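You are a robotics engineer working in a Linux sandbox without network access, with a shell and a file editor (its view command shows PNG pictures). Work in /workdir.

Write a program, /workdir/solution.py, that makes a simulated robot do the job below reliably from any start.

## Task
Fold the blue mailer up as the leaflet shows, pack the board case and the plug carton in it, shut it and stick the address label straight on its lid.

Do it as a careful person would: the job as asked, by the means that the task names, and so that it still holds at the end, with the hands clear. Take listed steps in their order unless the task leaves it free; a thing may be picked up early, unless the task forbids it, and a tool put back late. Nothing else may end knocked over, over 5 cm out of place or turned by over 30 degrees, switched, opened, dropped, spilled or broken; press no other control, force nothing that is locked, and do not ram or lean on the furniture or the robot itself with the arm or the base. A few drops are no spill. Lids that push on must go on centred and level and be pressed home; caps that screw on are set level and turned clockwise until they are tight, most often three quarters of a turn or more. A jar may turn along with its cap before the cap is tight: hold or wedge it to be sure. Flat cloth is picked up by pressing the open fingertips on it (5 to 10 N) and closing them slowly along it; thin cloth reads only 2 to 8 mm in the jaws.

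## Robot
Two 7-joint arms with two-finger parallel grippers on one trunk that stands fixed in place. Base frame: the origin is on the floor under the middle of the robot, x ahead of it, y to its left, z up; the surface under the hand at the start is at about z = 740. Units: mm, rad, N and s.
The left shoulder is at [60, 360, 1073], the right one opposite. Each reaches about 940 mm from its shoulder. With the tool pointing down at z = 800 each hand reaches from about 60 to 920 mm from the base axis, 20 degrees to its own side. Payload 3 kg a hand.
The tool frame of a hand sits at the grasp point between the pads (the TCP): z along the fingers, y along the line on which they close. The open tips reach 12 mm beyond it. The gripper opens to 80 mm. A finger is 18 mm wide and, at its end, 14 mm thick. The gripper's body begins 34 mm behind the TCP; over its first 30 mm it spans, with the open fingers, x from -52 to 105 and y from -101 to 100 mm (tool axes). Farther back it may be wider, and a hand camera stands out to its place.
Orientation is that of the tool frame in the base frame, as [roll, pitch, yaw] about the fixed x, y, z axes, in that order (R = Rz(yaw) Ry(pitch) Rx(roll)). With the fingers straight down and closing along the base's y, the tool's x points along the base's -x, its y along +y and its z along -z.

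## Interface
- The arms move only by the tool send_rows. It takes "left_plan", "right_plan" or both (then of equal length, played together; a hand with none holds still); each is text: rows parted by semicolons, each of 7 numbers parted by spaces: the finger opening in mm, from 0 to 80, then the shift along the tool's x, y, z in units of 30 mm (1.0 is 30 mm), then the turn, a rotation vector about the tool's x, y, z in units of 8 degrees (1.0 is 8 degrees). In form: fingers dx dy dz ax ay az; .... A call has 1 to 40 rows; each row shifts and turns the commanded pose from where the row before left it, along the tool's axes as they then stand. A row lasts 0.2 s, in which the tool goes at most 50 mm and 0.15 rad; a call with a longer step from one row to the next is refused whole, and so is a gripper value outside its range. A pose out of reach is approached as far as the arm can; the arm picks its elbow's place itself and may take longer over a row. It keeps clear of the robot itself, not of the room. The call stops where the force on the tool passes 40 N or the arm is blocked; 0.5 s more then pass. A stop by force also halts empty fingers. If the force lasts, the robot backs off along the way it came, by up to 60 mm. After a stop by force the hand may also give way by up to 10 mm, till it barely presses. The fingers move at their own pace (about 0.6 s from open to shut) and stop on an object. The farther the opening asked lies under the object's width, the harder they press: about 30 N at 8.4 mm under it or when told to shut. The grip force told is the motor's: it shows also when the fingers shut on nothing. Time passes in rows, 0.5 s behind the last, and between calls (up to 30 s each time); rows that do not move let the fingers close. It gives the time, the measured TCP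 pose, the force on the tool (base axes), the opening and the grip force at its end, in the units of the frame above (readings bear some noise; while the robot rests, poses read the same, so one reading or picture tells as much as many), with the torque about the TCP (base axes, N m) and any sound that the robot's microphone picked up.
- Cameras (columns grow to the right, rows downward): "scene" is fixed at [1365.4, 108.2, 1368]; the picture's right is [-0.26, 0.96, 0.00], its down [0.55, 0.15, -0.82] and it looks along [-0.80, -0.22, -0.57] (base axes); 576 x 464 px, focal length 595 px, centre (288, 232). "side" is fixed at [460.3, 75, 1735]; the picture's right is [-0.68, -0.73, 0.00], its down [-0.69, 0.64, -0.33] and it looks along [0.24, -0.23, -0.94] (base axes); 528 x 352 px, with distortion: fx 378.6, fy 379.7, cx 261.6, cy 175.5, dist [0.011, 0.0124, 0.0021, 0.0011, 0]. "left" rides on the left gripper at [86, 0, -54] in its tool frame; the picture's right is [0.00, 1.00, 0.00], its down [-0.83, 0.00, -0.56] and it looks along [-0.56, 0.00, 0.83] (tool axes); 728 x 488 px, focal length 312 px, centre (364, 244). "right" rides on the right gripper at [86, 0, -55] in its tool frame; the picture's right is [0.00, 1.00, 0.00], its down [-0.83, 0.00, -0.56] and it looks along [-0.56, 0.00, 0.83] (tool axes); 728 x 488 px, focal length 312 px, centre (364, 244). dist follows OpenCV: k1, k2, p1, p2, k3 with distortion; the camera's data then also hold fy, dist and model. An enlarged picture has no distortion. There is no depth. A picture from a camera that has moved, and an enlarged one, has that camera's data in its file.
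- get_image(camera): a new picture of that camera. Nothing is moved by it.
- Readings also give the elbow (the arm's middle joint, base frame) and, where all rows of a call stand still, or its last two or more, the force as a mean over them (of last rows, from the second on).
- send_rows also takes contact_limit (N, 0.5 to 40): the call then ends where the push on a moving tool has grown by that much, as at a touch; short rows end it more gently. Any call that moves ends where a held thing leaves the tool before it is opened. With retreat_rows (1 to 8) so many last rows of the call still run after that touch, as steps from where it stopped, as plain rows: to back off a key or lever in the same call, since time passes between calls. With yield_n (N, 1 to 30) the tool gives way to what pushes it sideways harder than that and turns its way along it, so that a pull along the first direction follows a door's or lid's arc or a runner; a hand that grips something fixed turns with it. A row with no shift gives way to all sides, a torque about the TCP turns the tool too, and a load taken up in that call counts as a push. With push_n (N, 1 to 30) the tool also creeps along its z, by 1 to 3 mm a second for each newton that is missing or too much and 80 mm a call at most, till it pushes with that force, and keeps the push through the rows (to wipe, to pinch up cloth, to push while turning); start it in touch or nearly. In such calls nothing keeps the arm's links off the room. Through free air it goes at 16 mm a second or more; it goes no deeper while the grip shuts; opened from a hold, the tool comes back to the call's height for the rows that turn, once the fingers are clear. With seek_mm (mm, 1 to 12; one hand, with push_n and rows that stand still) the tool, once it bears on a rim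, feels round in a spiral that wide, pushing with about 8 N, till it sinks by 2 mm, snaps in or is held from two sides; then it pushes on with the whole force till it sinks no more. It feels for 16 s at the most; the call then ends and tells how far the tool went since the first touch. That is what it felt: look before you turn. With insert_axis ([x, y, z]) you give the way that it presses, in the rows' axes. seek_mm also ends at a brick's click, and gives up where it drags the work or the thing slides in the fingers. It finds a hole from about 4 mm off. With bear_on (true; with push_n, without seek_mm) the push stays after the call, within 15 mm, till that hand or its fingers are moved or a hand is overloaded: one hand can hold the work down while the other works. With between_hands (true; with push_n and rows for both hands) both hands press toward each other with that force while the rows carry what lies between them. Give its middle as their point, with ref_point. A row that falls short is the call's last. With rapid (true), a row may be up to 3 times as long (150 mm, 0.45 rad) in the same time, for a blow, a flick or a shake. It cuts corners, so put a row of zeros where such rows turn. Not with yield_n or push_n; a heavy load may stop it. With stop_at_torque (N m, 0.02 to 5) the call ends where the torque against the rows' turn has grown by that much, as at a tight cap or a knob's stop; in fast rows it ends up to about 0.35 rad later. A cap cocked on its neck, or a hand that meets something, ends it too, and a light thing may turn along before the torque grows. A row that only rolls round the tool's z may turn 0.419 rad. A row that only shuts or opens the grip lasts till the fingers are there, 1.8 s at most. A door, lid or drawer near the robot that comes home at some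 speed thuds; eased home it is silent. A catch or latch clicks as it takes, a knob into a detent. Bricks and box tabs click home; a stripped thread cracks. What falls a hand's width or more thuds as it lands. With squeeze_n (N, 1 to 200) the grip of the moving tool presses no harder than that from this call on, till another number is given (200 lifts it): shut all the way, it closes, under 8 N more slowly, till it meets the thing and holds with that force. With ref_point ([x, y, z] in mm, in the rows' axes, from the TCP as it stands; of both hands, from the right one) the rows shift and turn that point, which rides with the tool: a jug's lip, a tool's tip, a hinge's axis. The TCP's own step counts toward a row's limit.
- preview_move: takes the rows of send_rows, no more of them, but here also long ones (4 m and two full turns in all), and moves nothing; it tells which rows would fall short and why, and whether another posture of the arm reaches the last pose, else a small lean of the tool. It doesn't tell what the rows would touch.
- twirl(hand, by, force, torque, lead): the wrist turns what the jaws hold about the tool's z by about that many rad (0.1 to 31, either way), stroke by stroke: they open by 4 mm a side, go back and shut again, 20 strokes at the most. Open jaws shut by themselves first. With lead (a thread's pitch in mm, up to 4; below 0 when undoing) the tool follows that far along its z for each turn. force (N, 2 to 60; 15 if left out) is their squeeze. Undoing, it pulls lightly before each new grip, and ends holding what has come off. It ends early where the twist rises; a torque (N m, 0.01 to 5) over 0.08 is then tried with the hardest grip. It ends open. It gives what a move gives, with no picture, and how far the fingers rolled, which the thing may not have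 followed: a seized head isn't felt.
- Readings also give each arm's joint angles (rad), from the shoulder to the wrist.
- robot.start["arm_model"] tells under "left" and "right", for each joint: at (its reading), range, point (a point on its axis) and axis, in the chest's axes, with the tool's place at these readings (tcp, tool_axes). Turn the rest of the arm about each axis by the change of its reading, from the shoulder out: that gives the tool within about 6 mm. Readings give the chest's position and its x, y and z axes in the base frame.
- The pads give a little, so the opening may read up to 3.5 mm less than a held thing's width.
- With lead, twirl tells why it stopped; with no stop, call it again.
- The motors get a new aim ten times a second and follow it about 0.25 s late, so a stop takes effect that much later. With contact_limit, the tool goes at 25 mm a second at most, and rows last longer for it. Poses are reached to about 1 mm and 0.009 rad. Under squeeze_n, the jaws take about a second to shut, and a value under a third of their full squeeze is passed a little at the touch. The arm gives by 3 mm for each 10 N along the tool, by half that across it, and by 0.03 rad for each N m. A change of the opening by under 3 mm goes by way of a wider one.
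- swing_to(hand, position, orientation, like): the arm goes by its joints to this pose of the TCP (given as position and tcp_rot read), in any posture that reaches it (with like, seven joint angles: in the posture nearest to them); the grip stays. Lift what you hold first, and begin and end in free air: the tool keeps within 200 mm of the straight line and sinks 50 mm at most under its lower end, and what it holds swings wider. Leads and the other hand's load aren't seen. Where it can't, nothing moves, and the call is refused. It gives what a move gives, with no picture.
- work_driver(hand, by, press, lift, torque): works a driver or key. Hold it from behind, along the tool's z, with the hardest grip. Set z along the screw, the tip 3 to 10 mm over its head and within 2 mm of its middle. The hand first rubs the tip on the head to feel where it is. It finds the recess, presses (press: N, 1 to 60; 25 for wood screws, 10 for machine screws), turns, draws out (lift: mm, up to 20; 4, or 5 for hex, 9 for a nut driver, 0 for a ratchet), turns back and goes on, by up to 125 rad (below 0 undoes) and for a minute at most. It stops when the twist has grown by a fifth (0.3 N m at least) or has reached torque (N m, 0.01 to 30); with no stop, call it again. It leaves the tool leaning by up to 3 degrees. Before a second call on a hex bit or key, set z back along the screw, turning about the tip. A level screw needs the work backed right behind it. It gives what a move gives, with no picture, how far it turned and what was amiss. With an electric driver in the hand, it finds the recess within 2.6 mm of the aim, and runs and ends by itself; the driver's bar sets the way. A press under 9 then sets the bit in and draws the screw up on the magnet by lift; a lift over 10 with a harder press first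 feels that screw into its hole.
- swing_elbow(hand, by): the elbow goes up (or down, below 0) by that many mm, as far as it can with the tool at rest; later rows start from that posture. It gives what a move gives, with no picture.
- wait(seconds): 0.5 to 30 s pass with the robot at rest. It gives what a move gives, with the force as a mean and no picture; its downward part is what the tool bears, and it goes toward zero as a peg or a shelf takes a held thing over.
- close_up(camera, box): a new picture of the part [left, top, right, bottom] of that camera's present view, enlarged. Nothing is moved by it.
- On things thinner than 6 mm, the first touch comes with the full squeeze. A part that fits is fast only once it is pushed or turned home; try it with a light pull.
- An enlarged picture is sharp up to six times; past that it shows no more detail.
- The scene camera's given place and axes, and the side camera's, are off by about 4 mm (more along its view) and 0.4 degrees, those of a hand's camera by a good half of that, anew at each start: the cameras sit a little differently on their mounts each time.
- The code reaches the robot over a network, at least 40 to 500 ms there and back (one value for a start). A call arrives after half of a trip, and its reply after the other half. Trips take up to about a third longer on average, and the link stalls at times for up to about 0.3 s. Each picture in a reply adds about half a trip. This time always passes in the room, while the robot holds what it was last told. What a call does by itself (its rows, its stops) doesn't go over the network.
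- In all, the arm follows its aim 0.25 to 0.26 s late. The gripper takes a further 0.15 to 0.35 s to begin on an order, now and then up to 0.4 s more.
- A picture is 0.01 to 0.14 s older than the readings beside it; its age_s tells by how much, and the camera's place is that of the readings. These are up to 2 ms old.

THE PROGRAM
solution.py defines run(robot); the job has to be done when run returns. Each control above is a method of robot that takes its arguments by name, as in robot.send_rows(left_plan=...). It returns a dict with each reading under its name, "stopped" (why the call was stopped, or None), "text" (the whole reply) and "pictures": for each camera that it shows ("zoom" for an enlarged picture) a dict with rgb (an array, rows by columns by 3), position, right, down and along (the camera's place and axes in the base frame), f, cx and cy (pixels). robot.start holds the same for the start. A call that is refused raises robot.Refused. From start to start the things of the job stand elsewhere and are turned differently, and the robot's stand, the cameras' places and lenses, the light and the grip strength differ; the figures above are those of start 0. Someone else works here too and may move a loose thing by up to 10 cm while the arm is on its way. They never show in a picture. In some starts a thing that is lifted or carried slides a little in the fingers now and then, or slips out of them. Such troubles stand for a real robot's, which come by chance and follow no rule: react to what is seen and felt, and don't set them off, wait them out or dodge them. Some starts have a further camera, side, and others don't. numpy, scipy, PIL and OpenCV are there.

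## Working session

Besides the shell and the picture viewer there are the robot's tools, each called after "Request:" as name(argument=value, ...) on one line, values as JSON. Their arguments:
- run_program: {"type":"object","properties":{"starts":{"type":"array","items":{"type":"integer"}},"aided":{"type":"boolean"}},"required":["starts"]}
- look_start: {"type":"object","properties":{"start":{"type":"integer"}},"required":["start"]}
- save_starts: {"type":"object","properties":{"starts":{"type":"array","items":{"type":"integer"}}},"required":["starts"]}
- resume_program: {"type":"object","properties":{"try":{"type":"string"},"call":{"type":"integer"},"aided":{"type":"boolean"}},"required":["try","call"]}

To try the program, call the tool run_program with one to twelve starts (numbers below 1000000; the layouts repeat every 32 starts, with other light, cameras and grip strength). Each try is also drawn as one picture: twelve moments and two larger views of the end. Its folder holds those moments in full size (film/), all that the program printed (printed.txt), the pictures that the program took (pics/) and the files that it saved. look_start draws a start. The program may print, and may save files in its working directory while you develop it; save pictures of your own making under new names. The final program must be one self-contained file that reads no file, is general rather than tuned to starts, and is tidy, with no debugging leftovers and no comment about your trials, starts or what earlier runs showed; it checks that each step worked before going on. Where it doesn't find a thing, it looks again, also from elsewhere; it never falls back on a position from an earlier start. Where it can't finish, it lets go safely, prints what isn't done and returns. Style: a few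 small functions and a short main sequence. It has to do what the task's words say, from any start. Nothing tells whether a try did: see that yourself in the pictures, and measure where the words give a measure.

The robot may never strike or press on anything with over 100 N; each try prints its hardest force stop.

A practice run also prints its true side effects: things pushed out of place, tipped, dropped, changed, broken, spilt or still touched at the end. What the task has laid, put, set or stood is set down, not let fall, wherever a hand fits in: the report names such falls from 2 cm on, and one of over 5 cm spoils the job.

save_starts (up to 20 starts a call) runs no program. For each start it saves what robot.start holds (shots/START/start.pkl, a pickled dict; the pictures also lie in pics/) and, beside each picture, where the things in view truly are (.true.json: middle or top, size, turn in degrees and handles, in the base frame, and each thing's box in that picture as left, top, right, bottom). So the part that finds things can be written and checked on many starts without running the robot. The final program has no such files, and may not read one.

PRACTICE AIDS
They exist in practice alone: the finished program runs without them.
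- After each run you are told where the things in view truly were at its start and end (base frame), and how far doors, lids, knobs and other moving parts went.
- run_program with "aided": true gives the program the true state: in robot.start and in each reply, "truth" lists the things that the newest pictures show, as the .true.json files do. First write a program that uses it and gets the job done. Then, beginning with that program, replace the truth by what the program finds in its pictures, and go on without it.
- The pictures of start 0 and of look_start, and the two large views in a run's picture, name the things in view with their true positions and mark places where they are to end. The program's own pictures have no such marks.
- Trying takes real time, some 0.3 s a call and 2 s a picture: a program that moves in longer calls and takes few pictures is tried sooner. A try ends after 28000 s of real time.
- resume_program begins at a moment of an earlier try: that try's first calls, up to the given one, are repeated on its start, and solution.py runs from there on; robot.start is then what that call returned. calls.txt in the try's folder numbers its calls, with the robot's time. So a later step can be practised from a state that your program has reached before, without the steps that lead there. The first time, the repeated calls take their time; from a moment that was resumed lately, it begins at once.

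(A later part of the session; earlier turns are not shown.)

```bash
cd /workdir; ls; cat mk; wc -l dev/core.py dev/eyes.py dev/job.py dev/steps.py; cat dev/core.py
```

```text
__pycache__
dev
dev_060
dev_061
dev_062
dev_063pre
lc
lg
mk
pics
runs
shots
sm
solution.py
start0
#!/bin/bash
# mk: final program; mk dbg [extra]: with logging
cd /workdir; cat dev/core.py dev/eyes.py dev/job.py dev/steps.py > solution.py
if [ -n "$1" ]; then cat dev/dbg.py dev/wrap.py >> solution.py; fi
if [ -n "$2" ]; then cat dev/$2.py >> solution.py; fi
python3 -m py_compile solution.py
  222 dev/core.py
  293 dev/eyes.py
  371 dev/job.py
  369 dev/steps.py
 1255 total
import contextlib
import itertools
import re

import cv2
import numpy as np
from scipy.optimize import least_squares
from scipy.spatial.transform import Rotation

HANDS = ('left', 'right')
SHOULDER = {'left': np.array([60., 360, 1073]), 'right': np.array([60., -360, 1073])}
TABLE = 740.0
TIP = 12.0          # the fingertips reach this far beyond the TCP
FINGER = 14.0       # thickness of a finger
ROWS = 24           # rows sent in one call
UP = np.array([0., 0, 1])
GIVE = np.array([.2, .2, .3])      # mm that an arm gives for each newton


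class Trouble(Exception):
    """A step did not work."""


def need(condition, trouble):
    if not condition:
        raise Trouble(trouble)


def vec(*a):
    return np.array(a, float)


def sin(a):
    return np.sin(np.radians(a))


def cos(a):
    return np.cos(np.radians(a))


def wrap(a, period=360):
    return (a + period / 2) % period - period / 2


def bearing(v):
    return np.degrees(np.arctan2(v[1], v[0]))


def rot(axis, a):
    return Rotation.from_euler(axis, a, degrees=True).as_matrix()


def tool(heading, lean=0, side=0):
    """Fingers down, camera toward heading; the top leans toward the camera and to its right."""
    return rot('z', heading) @ rot('y', lean) @ rot('x', side) @ np.diag([1., -1, -1])


def split(hand, p, R):
    """Heading (in the wrist's range, so that it can be interpolated) and tilt of a tool pose."""
    axis = np.cross([0, 0, 1], -R[:, 2])
    tilt = axis / (np.linalg.norm(axis) + 1e-12) * np.arctan2(np.linalg.norm(axis), -R[2, 2])
    x = Rotation.from_rotvec(-tilt).apply(R[:, 0])
    low = bearing(SHOULDER[hand] - p + 220 * R[:, 2]) % 360 - (225 if hand == 'left' else 135)
    return (bearing(x) - low) % 360 + low, tilt


class Frame:
    """A frame on the table. With side -1 its x is mirrored, so that one routine serves both ends of the box."""

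    def __init__(self, origin, yaw, side=1):
        self.o, self.yaw, self.side = vec(*origin), yaw, side
        self.R = rot('z', yaw) * vec(side, 1, 1)

    def mirrored(self, side):
        return Frame(self.o, self.yaw, side)

    def at(self, x, y, yaw):
        return Frame(self.out((x, y, 0)), self.yaw + yaw)

    def near(self, other, distance, angle):
        return np.linalg.norm(self.o - other.o) < distance and abs(wrap(self.yaw - other.yaw)) < angle

    def tool_out(self, R):
        return self.R @ R * vec(1, self.side, 1)

    def tool_into(self, R):
        return self.R.T @ R * vec(1, self.side, 1)

    def out(self, p):
        return self.o + np.asarray(p, float) @ self.R.T

    def into(self, p):
        return (np.asarray(p, float) - self.o) @ self.R


class Arms:
    """Both arms. A pose is (point midway between the fingertips, orientation, opening) in self.frame."""

    def __init__(self, robot):
        self.robot = robot
        self.frame = Frame((0, 0, 0), 0)
        self.now = robot.start if 'left_position' in robot.start else robot.wait(seconds=0.5)
        self.aim = {h: (*self.measured(h), self.now[h + '_grip_width']) for h in HANDS}
        self.off = {h: np.zeros(3) for h in HANDS}      # how far a free hand came to rest beside its aim
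        self.clicks = 0

    def measured(self, hand):
        R = Rotation.from_euler('xyz', self.now[hand + '_tcp_rot']).as_matrix()
        return vec(*self.now[hand + '_position']) + TIP * R[:, 2], R

    def tip(self, hand):
        return self.frame.into(self.measured(hand)[0])

    def goal(self, hand):
        return self.frame.into(self.aim[hand][0])

    def facing(self, hand):
        return self.frame.tool_into(self.aim[hand][1])

    def force(self, hand):
        return vec(*self.now[hand + '_wrist_force']) @ self.frame.R

    def width(self, hand):
        return self.now[hand + '_grip_width']

    def grips(self, hand, thickness):
        return abs(self.width(hand) - thickness) < 1.5 + .2 * thickness

    def absolute(self, hand, way):
        """The way's poses in the base frame; what a pose leaves out stays as it was."""
        poses = [self.aim[hand]]
        for p, R, g in ((*w, None, None, None)[:3] for w in way):
            p0, R0, g0 = poses[-1]
            poses.append((p0 if p is None else self.frame.out(p), R0 if R is None else self.frame.tool_out(R),
                          g0 if g is None else g))
        return poses[1:]

    def steps(self, hand, way, step, turn):
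        out = []
        for (p0, R0, _), (p, R, g) in zip([self.aim[hand]] + way, way):
            (h0, t0), (h1, t1) = split(hand, p0, R0), split(hand, p, R)
            swing = abs(h1 - h0) + np.degrees(np.linalg.norm(t1 - t0))
            n = int(max(np.linalg.norm(p - p0) / step, swing / turn)) + 1
            for k in np.arange(1, n + 1) / n:
                Q = Rotation.from_rotvec(t0 + k * (t1 - t0)).as_matrix() @ tool(h0 + k * (h1 - h0))
                out.append((p0 + k * (p - p0), Q, g))
        return out

    def plan(self, hand, poses):
        rows, start = [], (self.aim[hand][0] + self.off[hand], *self.aim[hand][1:])
        for (p0, R0, _), (p, R, g) in zip([start] + poses, poses):
            shift = R0.T @ (p - TIP * R[:, 2] - p0 + TIP * R0[:, 2]) / 30
            turn = Rotation.from_matrix(R0.T @ R).as_rotvec(degrees=True) / 8
            rows.append(' '.join(f'{x:.5f}' for x in (np.clip(g, 0, 80), *shift, *turn)))
        return ';'.join(rows)

    def arrive(self, hand, poses):
        self.aim[hand] = poses[-1]
        error = self.measured(hand)[0] - poses[-1][0]
        at_rest = len(poses) > 3 and np.allclose(poses[-4][0], poses[-1][0]) and np.linalg.norm(self.force(hand)) < 1.6
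        self.off[hand] = .7 * error * (at_rest and 1.2 < np.linalg.norm(error) < 9)

    def play(self, ways, step, turn, retries, options):
        poses = {h: self.steps(h, way, step, turn) for h, way in ways.items()}
        n = max(map(len, poses.values()))
        poses = {h: (p + p[-1:] * n)[:n] for h, p in poses.items()}
        for i in range(0, n, ROWS):
            idle = {h: [self.aim[h]] * 3 for h in HANDS if h not in ways}
            rows = {h + '_plan': self.plan(h, p[i:i + ROWS]) for h, p in poses.items()}
            self.now = self.robot.send_rows(**rows, **options)
            self.clicks += self.now['text'].count('click')
            for h, p in poses.items():
                self.arrive(h, p[i:i + ROWS])
            stopped = self.now['stopped']
            short = [h for h in HANDS if stopped or h + ' hand out of reach' in self.now['text']]
            for h in short:
                self.aim[h], self.off[h] = (*self.measured(h), self.aim[h][2]), np.zeros(3)
            row = i + ROWS
            if short and not stopped:
                retries -= .7
                need(retries >= 0, 'a place is out of reach')
            if stopped:
                for h, way in idle.items():
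                    if np.linalg.norm(way[0][0] - self.aim[h][0]) > 1.5:
                        self.play({h: way}, 4, turn, retries - 1, {})
                if 'contact_limit' in options and 'limit at 40' not in stopped:
                    return True
                retries -= .3 if 'left the tool' in stopped else 1
                need(retries >= 0, 'an arm is held up: ' + stopped)
                row, step = i + int((re.findall(r'row (\d+)', stopped) or [1])[0]) - 1, min(step, 10)
            for h in ways:
                self.raise_elbow(h)
            if short and row < n:
                return self.play({h: p[row:] + p[-1:] for h, p in poses.items()}, step, turn, retries, options)
        return False

    def raise_elbow(self, hand):
        """Turning the tool makes the elbow wander sideways; a free hand's elbow is brought back up."""
        p, R = self.aim[hand][:2]
        across = np.cross(p - 222 * R[:, 2] - SHOULDER[hand], UP)
        aside = (self.now[hand + '_elbow'] - SHOULDER[hand]) @ across / np.linalg.norm(across)
        if abs(aside) > 70 and np.linalg.norm(self.force(hand)) < 5 and not 1.5 < self.width(hand) < 13:
            self.now = self.robot.swing_elbow(hand=hand, by=200)
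            for h in HANDS if self.now['stopped'] else ():
                self.off[h] = self.measured(h)[0] - self.aim[h][0]

    def move(self, ways, step=40, turn=8, retries=2, **options):
        """Takes each hand through its list of poses; tells whether a touch ended the move.
        A stop by force slackens both arms, so the idle hand takes up its hold again before the move goes on."""
        return self.play({h: self.absolute(h, way) for h, way in ways.items()}, step, turn, retries, options)

    def go(self, hand, *way, **options):
        return self.move({hand: way}, **options)

    def bear(self, hand, force, axes=(1, 1, 1), tries=4, tolerance=2.0):
        """Shifts the hand's aim until it feels that force along the given axes."""
        for _ in range(tries):
            excess = (self.force(hand) - force) * axes
            if np.linalg.norm(excess) < tolerance:
                return True
            self.go(hand, (self.goal(hand) + excess * GIVE,), (), ())
        return False
```

```bash
cd /workdir; cat dev/steps.py
```

```text
# ---------------------------------------------------------------- the steps: look, act, look again

FLOOR = Frame((0, 0, TABLE), 0)
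LABEL = 'address label'
LABEL_X = -19       # where the leaflet shows the label on the lid
# Places of the box in the table's frame. The second of each pair is for a robot that stands at the table's corner,
# where the right arm barely reaches the box and leaves most of the work to the left one.
PLACES = {('end', 1): ((235, -112, -90), (215, -115, 10)),
          ('end', -1): ((190, -112, -90), (165, -135, -118)),
          'halfway': ((175, -115, -270), (230, -190, -30)),
          ('packing', 'left'): ((175, -255, -295), (150, -155, 55)),
          ('packing', 'right'): ((110, -112, -270), None),
          'wings': ((200, -115, -270), (195, -125, 50)),
          'closing': ((200, -115, -270), (270, -210, 55))}


def carries(arms, hand):
    return arms.aim[hand][2] == 0 and arms.width(hand) > 30


def look_round(arms, eyes, target):
    """Gives pictures from where the hands are, and then twice more with the free hands on either side of the target."""
    yield eyes.look()
    posts = {h: vec(np.clip(target[0], 560, 660), target[1] + 200 * OUTWARD[h], TABLE + 240) for h in HANDS}
    free = [h for h in HANDS if arms.goal(h)[2] > 95 and not carries(arms, h) and radius(h, posts[h]) < 780]
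    for heading in (100, 50) if free else ():
        home = {h: [((*arms.goal(h)[:2], 240), arms.facing(h)), (arms.goal(h),)] for h in free}
        arms.move({h: [home[h][0], (arms.frame.into(posts[h]), arms.frame.tool_into(tool(OUTWARD[h] * heading))), *STILL] for h in free})
        views = eyes.look()
        arms.move(home)
        yield views


def see_mailer(arms, eyes, expected={}):
    """Finds the mailer and works in its frame from now on; gives its crease angles."""
    need(any(eyes.find_mailer(views, expected) for views in look_round(arms, eyes, eyes.box().o)), 'the mailer is not to be seen')
    arms.frame = eyes.box(arms.frame.side)
    return eyes.shape


def see(arms, eyes, name, near, within, ground=WOOD):
    found = next(filter(None, (eyes.find(views, name, near, within, ground) for views in look_round(arms, eyes, near))), None)
    need(found, f'the {name} is not to be seen')
    return found


def survey(arms, eyes):
    """Finds the blank, sets the cameras right on it, and gives the table's frame."""
    for shift in (0, 60, -60):
        if eyes.find_blank(eyes.look()):
            break
        arms.frame = FLOOR
        arms.move({h: [((520 + shift, 300 * OUTWARD[h], 300), tool(180, -10), 80), *STILL] for h in HANDS})
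    else:
        raise Trouble('the blank is not to be seen')
    middle, views = eyes.box().out((0, -50, 0)), []
    arms.frame = Frame(middle, bearing(middle) / 2)
    for x, y, z, turn in ((0, 130, 200, 0), (50, 115, 170, 80)):
        arms.move({h: [((x, OUTWARD[h] * y, z), tool(180 - OUTWARD[h] * turn, 20), 80), *STILL] for h in HANDS})
        views += eyes.look()
    need(eyes.find_blank(views), 'the blank has moved')
    arms.move({'left': [((50, 150, 130),)], 'right': [((-90, -150, 190), tool(-30)), *STILL]})
    label = see(arms, eyes, LABEL, arms.frame.out((-280, -130, FEEDER)), 300)
    eyes.label = Frame(label.o, bearing(middle) + wrap(label.yaw - bearing(middle), 180))
    eyes.table = table_edge(views, eyes.label)
    eyes.corner = int(abs(wrap(eyes.table.yaw)) > 22)


def hands_at_blank(arms, eyes):
    """The hand on the front wall's side, then the one on the lid's side."""
    side = 1 if cos(eyes.shape['yaw'] - eyes.table.yaw) > 0 else -1
    arms.frame = eyes.box(side)
    return HANDS[::side]


def fold_front(arms, eyes):
    worker, holder = hands_at_blank(arms, eyes)
    for _ in range(3):
        aimed_at, (x, hold) = arms.frame, stance(arms, holder, worker)
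        arms.move({worker: [((x, 134, 60), tool(180, 0, 2), 0), *STILL], holder: [hold(-74, 60, 22), *STILL]})
        see_mailer(arms, eyes)
        if arms.frame.near(aimed_at, 8, 3):
            break
    raised = eyes.shape['front'] > 22
    if eyes.shape['back'] < 20 and not raised:
        crease_back(arms, holder, worker)
    elif not raised:
        arms.go(holder, hold(-74, 5.5, 22), *STILL, step=4)
    raise_front(arms, holder, worker, 22 if raised else 50)
    need(see_mailer(arms, eyes, {'front': 86, 'back': 30})['front'] > 70, 'the front wall has sprung back')


def fold_back(arms, eyes):
    holder, worker = hands_at_blank(arms, eyes)
    if eyes.corner:
        arms.frame = arms.frame.mirrored(-arms.frame.side)
    tilt = np.interp(radius(holder, arms.frame.out((-196, 28, 0))), (480, 550), (10, 22))
    raise_back(arms, holder, worker, min(eyes.shape['back'], 80), *((52, -21, 8) if eyes.corner else (-5, 0, tilt)))
    ears = {('back ear', s): -40 for s in (1, -1)}
    need(see_mailer(arms, eyes, {'front': 72, 'back': 92, **ears})['back'] > 78, 'the back wall has sprung back')


def place(eyes, name):
    return eyes.table.at(*PLACES[name][eyes.corner])


def place_mailer(arms, eyes, hand, *places):
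    """Slides the mailer through these places; a half turn is made clockwise."""
    for target in places:
        slide(arms, hand, Frame(target.o, arms.frame.yaw + wrap(target.yaw - arms.frame.yaw + 36) - 36))
    eyes.shape.update(x=arms.frame.o[0], y=arms.frame.o[1], yaw=arms.frame.yaw)


def check_place(arms, eyes, expected={}):
    wanted = arms.frame
    see_mailer(arms, eyes, expected)
    need(arms.frame.near(wanted, 25, 12), 'the mailer has not followed the hand')


def carry_round(arms, eyes, hand, side, *places):
    arms.frame = eyes.box(side)
    pinch_side(arms, hand)
    place_mailer(arms, eyes, hand, *places)
    let_go(arms, hand)


def turn_end_out(arms, eyes, side):
    """Turns the box so that this end lies before the hand that is to fold it."""
    target, yaw = place(eyes, ('end', side)), wrap(eyes.shape['yaw'] - eyes.table.yaw)
    if abs(wrap(eyes.shape['yaw'] - target.yaw)) < 35:
        return
    if side > 0:
        hand, _ = hands_at_blank(arms, eyes)
        pinch_front(arms, hand, -68, 18, 34)
        past_feeder = [eyes.table.at(155, -115, yaw - 25), eyes.table.at(160, -115, -90)] if yaw > -65 else []
        place_mailer(arms, eyes, hand, *past_feeder, target)
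        let_go(arms, hand, tool(180, 32))
    else:
        carry_round(arms, eyes, 'left', 1, target)
        arms.go('left', ((50, 85, 115),), ((-170, 70, 130), tool(150, 20)), *STILL)
    check_place(arms, eyes, {'front': 86})


def hold_front(arms, eyes, side):
    """A hand holds the front wall at the other end; gives it and the hand that is free to work at this end."""
    holder, worker = HANDS[::-1 if eyes.corner else side]
    arms.frame = eyes.box(side)
    if not arms.grips(holder, 3.5):
        pinch_front(arms, holder, *((-60, 28, 35) if side > 0 else (-52, 34, 40)))
        arms.bear(holder, 8 * UP)
    return holder, worker


def turn_ears_in(arms, eyes, side):
    turn_end_out(arms, eyes, side)
    holder, worker = hold_front(arms, eyes, side)
    if not arms.frame.near(place(eyes, ('end', side)), 15, 8):
        place_mailer(arms, eyes, holder, place(eyes, ('end', side)))
        check_place(arms, eyes)
    fold_ears(arms, worker)
    ears = {('front ear', side): 90, ('back ear', side): 87}
    shape = see_mailer(arms, eyes, {**ears, 'front': 90, 'back': 86})
    need(min(shape[ear] for ear in ears) > 25, 'an ear has sprung back')
    shape.update(ears)


def roll_side(arms, eyes, side):
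    holder, worker = hold_front(arms, eyes, side)
    if eyes.shape['side', side] < 25:
        raise_side(arms, holder, worker)
        straddle(arms, worker)
    else:
        arms.go(worker, ((88, 20, 110), tool(90, forward(arms, worker)), 70), ((84, 6, 40),), ((84, 6, 34), None, 34), *STILL, step=15)
    lock_side(arms, worker)
    eyes.shape.update({(name, side): 90 for name in ('front ear', 'back ear', 'rim', 'lining')})
    need(see_mailer(arms, eyes, {('side', side): 90})['side', side] > 80 and arms.clicks > 1, 'the tabs have not clicked home')
    let_go(arms, holder)
    if eyes.corner:
        arms.frame = eyes.table
        arms.go(holder, (arms.goal(holder) + 50 * UP,), ((-50, -360, 150), tool(180)), *STILL)
    else:
        arms.go(holder, ((-170, 70, 150), tool(150, 20)), *STILL)
    see_mailer(arms, eyes)


def turn_round(arms, eyes):
    """Turns the open front to the robot and draws the box near, away from the items."""
    if eyes.corner:
        carry_round(arms, eyes, 'left', -1, place(eyes, 'halfway'), place(eyes, ('packing', 'left')))
        arms.frame = eyes.box()
        arms.go('left', ((220, 20, CARRY), tool(90, 4), 80), *STILL)
    else:
        arms.frame = eyes.box()
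        arms.go('left', ((-260, 0, 200), tool(180)))
        carry_round(arms, eyes, 'right', 1, place(eyes, 'closing'), place(eyes, ('packing', 'right')))
        arms.go('right', ((60, 20, 100), tool(90, 4)), ((-250, 10, CARRY), None, 80))
        arms.go('left', ((220, 20, 135), tool(30, 10), 80), *STILL)
    check_place(arms, eyes)


def stand_by(arms, eyes):
    arms.frame = eyes.table
    if eyes.corner:
        return arms.go('left', ((380, -60, 120), tool(140), 80), *STILL)
    arms.go('left', ((285, 140, 115), tool(180), 80), *STILL)
    arms.go('right', ((330, -420, 155), tool(180, 0, -15), 80), *STILL)


def grip_front(arms, eyes, hand):
    """The hand goes round its own end of the box and pinches the front wall."""
    arms.frame = eyes.box(-OUTWARD[hand])
    arms.go(hand, ((-250, 10, 100), tool(110)), ((-170, 65, 100), tool(135)), ((-40, 75, 105), tool(170, 6)))
    pinch_front(arms, hand, -25, 6, 38)


def leave_front(arms, hand):
    let_go(arms, hand)
    arms.go(hand, ((-60, 70, 135),), ((-215, 30, 150), None, 80), *STILL)


def bring_to(arms, eyes, hand, target):
    """Slides the box to a place, unless it is there already. The way leads round the label's feeder."""
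    if not eyes.box().near(target, 25, 10):
        grip_front(arms, eyes, hand)
        place_mailer(arms, eyes, hand, *[place(eyes, 'halfway')] * (not eyes.corner), target)
        leave_front(arms, hand)
        check_place(arms, eyes)


def fetch(arms, eyes, name):
    """Brings a hand over the item. One that lies too far off, or behind the upright lid, is first dragged aside."""
    stand_by(arms, eyes)
    item = see(arms, eyes, name, eyes.table.out((380, -220, 0)), 330)
    across = eyes.table.into(item.o)[1]
    hand, tilt = ('left', 0) if across > -125 or eyes.corner else ('right', np.interp(across, (-335, -245), (-10, 18)))
    see_mailer(arms, eyes)
    bring_to(arms, eyes, hand, place(eyes, ('packing', hand)))

    def handy(p, margin=0):
        x, y, _ = eyes.box().into(p)
        return min(785 - radius(hand, p), 999 if eyes.corner else x - 235 if hand == 'left' else -x - y / 2 - 315) > margin
    arms.frame = FLOOR
    for _ in range(6):
        line = np.linspace(item.o, eyes.table.out((290, -45, 0) if hand == 'left' else (335, -350, 0)), 60)
        over = above(hand, item, 105) if handy(item.o) else (reaching(hand, line[12], 110, tilt)[0], reaching(hand, item.o, 0, tilt)[1], 80)
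        arms.go(hand, over, *STILL)
        aimed_at, item = item, see(arms, eyes, name, item.o, 150)
        if item.near(aimed_at, 15, 20):
            if handy(aimed_at.o):
                return hand, item
            end = next((p for p in line if handy(p, 15)), line[-1])
            draw_nearer(arms, hand, item.o, end, tilt)
            item = see(arms, eyes, name, end, 150)
    raise Trouble(f'the {name} does not come within reach')


def pack(arms, eyes, name, x, width):
    hand, item = fetch(arms, eyes, name)
    take(arms, hand, item)
    arms.frame, beside = eyes.box(), (OUTWARD[hand] * 255, 10, CARRY)
    arms.go(hand, ((beside[0], min(arms.goal(hand)[1], 0) * .7, CARRY), tool(90, 4)), (beside,), *STILL, step=30)
    need(arms.grips(hand, width), f'the {name} has slipped out of the fingers')
    see_mailer(arms, eyes)
    put_in(arms, hand, x, width)
    inside = arms.frame.into(see(arms, eyes, name, arms.frame.out((x / 2, 0, CARD)), 70, BLUE).o)
    arms.go(hand, (beside + 6 * UP,), *STILL)
    need(abs(inside[0]) < 70 and abs(inside[1]) < 35, f'the {name} is not in the box')
    see_mailer(arms, eyes)


def turn_wings_in(arms, eyes):
    nearer = 1 if eyes.table.into(eyes.box().o)[1] > -185 else -1
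    for side in (nearer, -nearer):
        worker, holder = HANDS[::side]
        if eyes.shape['wing', side] < 80:
            grip_front(arms, eyes, holder)
            if not arms.frame.near(place(eyes, 'wings'), 10, 5):
                place_mailer(arms, eyes, holder, place(eyes, 'wings'))
            arms.bear(holder, 8 * UP)
            see_mailer(arms, eyes)
            fold_wing(arms, worker)
            leave_front(arms, holder)
            need(see_mailer(arms, eyes, {('wing', side): 100})['wing', side] > 80, 'a wing has sprung back')


def shut_lid(arms, eyes):
    if eyes.shape['lid'] < 20:
        bring_to(arms, eyes, 'left', place(eyes, 'closing'))
    side = -1 if eyes.corner else 1
    arms.frame, (holder, worker) = eyes.box(side), HANDS[::side]
    for more in (0, 0, 4, 8, None):
        if eyes.shape['lid'] + eyes.shape['flap'] > 145:
            break
        need(more is not None, 'the flap does not go behind the front wall')
        hold_wall_down(arms, holder)
        if eyes.shape['flap'] < 45:
            swing_lid(arms, worker, eyes.shape['lid'])
            crease_flap(arms, worker)
        else:
            tuck_flap(arms, worker, more)
        see_mailer(arms, eyes, {'lid': 58, 'flap': 75, 'back': 88})
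    press_lid(arms, holder, worker)
    eyes.shape.update({('wing', 1): 90, ('wing', -1): 90})
    need(see_mailer(arms, eyes, {'lid': 90, 'flap': 88})['lid'] > 82, 'the lid has not stayed shut')


def stick_label(arms, eyes):
    for _ in range(3):
        arms.frame = eyes.label
        arms.go('right', ((0, 70, 190), tool(180, 0, 50), 80), *STILL)
        seen = see(arms, eyes, LABEL, eyes.label.o + FEEDER * UP, 130)
        eyes.label = Frame(seen.o, eyes.label.yaw + wrap(seen.yaw - eyes.label.yaw, 180))
        if eyes.label.near(arms.frame, 10, 5):
            break
    arms.frame = eyes.label
    peel_label(arms, 'right')
    need(not eyes.find(eyes.look(), LABEL, eyes.label.o + FEEDER * UP, 10), 'the label has stayed on its feeder')
    see_mailer(arms, eyes)
    lay_label(arms, 'right', 'left', LABEL_X)
    rub_label(arms, 'left', LABEL_X)
    need(see_mailer(arms, eyes)['lid'] > 82, 'the lid has opened')
    label = see(arms, eyes, LABEL, arms.frame.out((LABEL_X, 0, LID + 2)), 50, BLUE)
    need(abs(wrap(label.yaw - arms.frame.yaw, 180)) < 8, 'the label is askew')


def back_off(arms):
    """Sets down what a hand still holds, opens the fingers and takes both hands clear."""
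    arms.frame = FLOOR
    for hand in HANDS:
        if carries(arms, hand):
            arms.go(hand, ((*arms.goal(hand)[:2], 4),), step=10, contact_limit=5)
        arms.go(hand, (None, None, arms.width(hand) + 12), *STILL)
        p, rise = arms.goal(hand), -arms.facing(hand)[:, 2]
        arms.go(hand, (p + np.clip(130 - p[2], 0, 80) * rise,), ((None, None, 80)), *STILL, step=15)


STEPS = (('looking over the table', survey),
         ('raising the front wall', fold_front),
         ('raising the back wall', fold_back),
         ('turning the first ears in', turn_ears_in, 1),
         ('rolling the first side wall', roll_side, 1),
         ('turning the other ears in', turn_ears_in, -1),
         ('rolling the other side wall', roll_side, -1),
         ('turning the box round', turn_round),
         ('packing the board case', pack, 'board case', -29, 54),
         ('packing the plug carton', pack, 'plug carton', 37, 40),
         ('turning the wings in', turn_wings_in),
         ('shutting the lid', shut_lid),
         ('sticking the label on', stick_label))


def run(robot):
    arms, eyes = Arms(robot), Eyes(robot)
    for number, (name, step, *details) in enumerate(STEPS):
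        for attempt in range(3):
            try:
                if attempt and number:
                    see_mailer(arms, eyes, {k: eyes.shape[k] for k in ('front', 'back', 'lid', 'flap', ('side', 1), ('side', -1))})
                step(arms, eyes, *details)
                break
            except (Trouble, robot.Refused) as trouble:
                print(f'Trouble in {name}: {trouble}')
                with contextlib.suppress(Trouble, robot.Refused):
                    back_off(arms)
        else:
            return print('Not done: ' + ', '.join(step[0] for step in STEPS[number:]))
    print('The mailer is packed, shut and labelled.')
```

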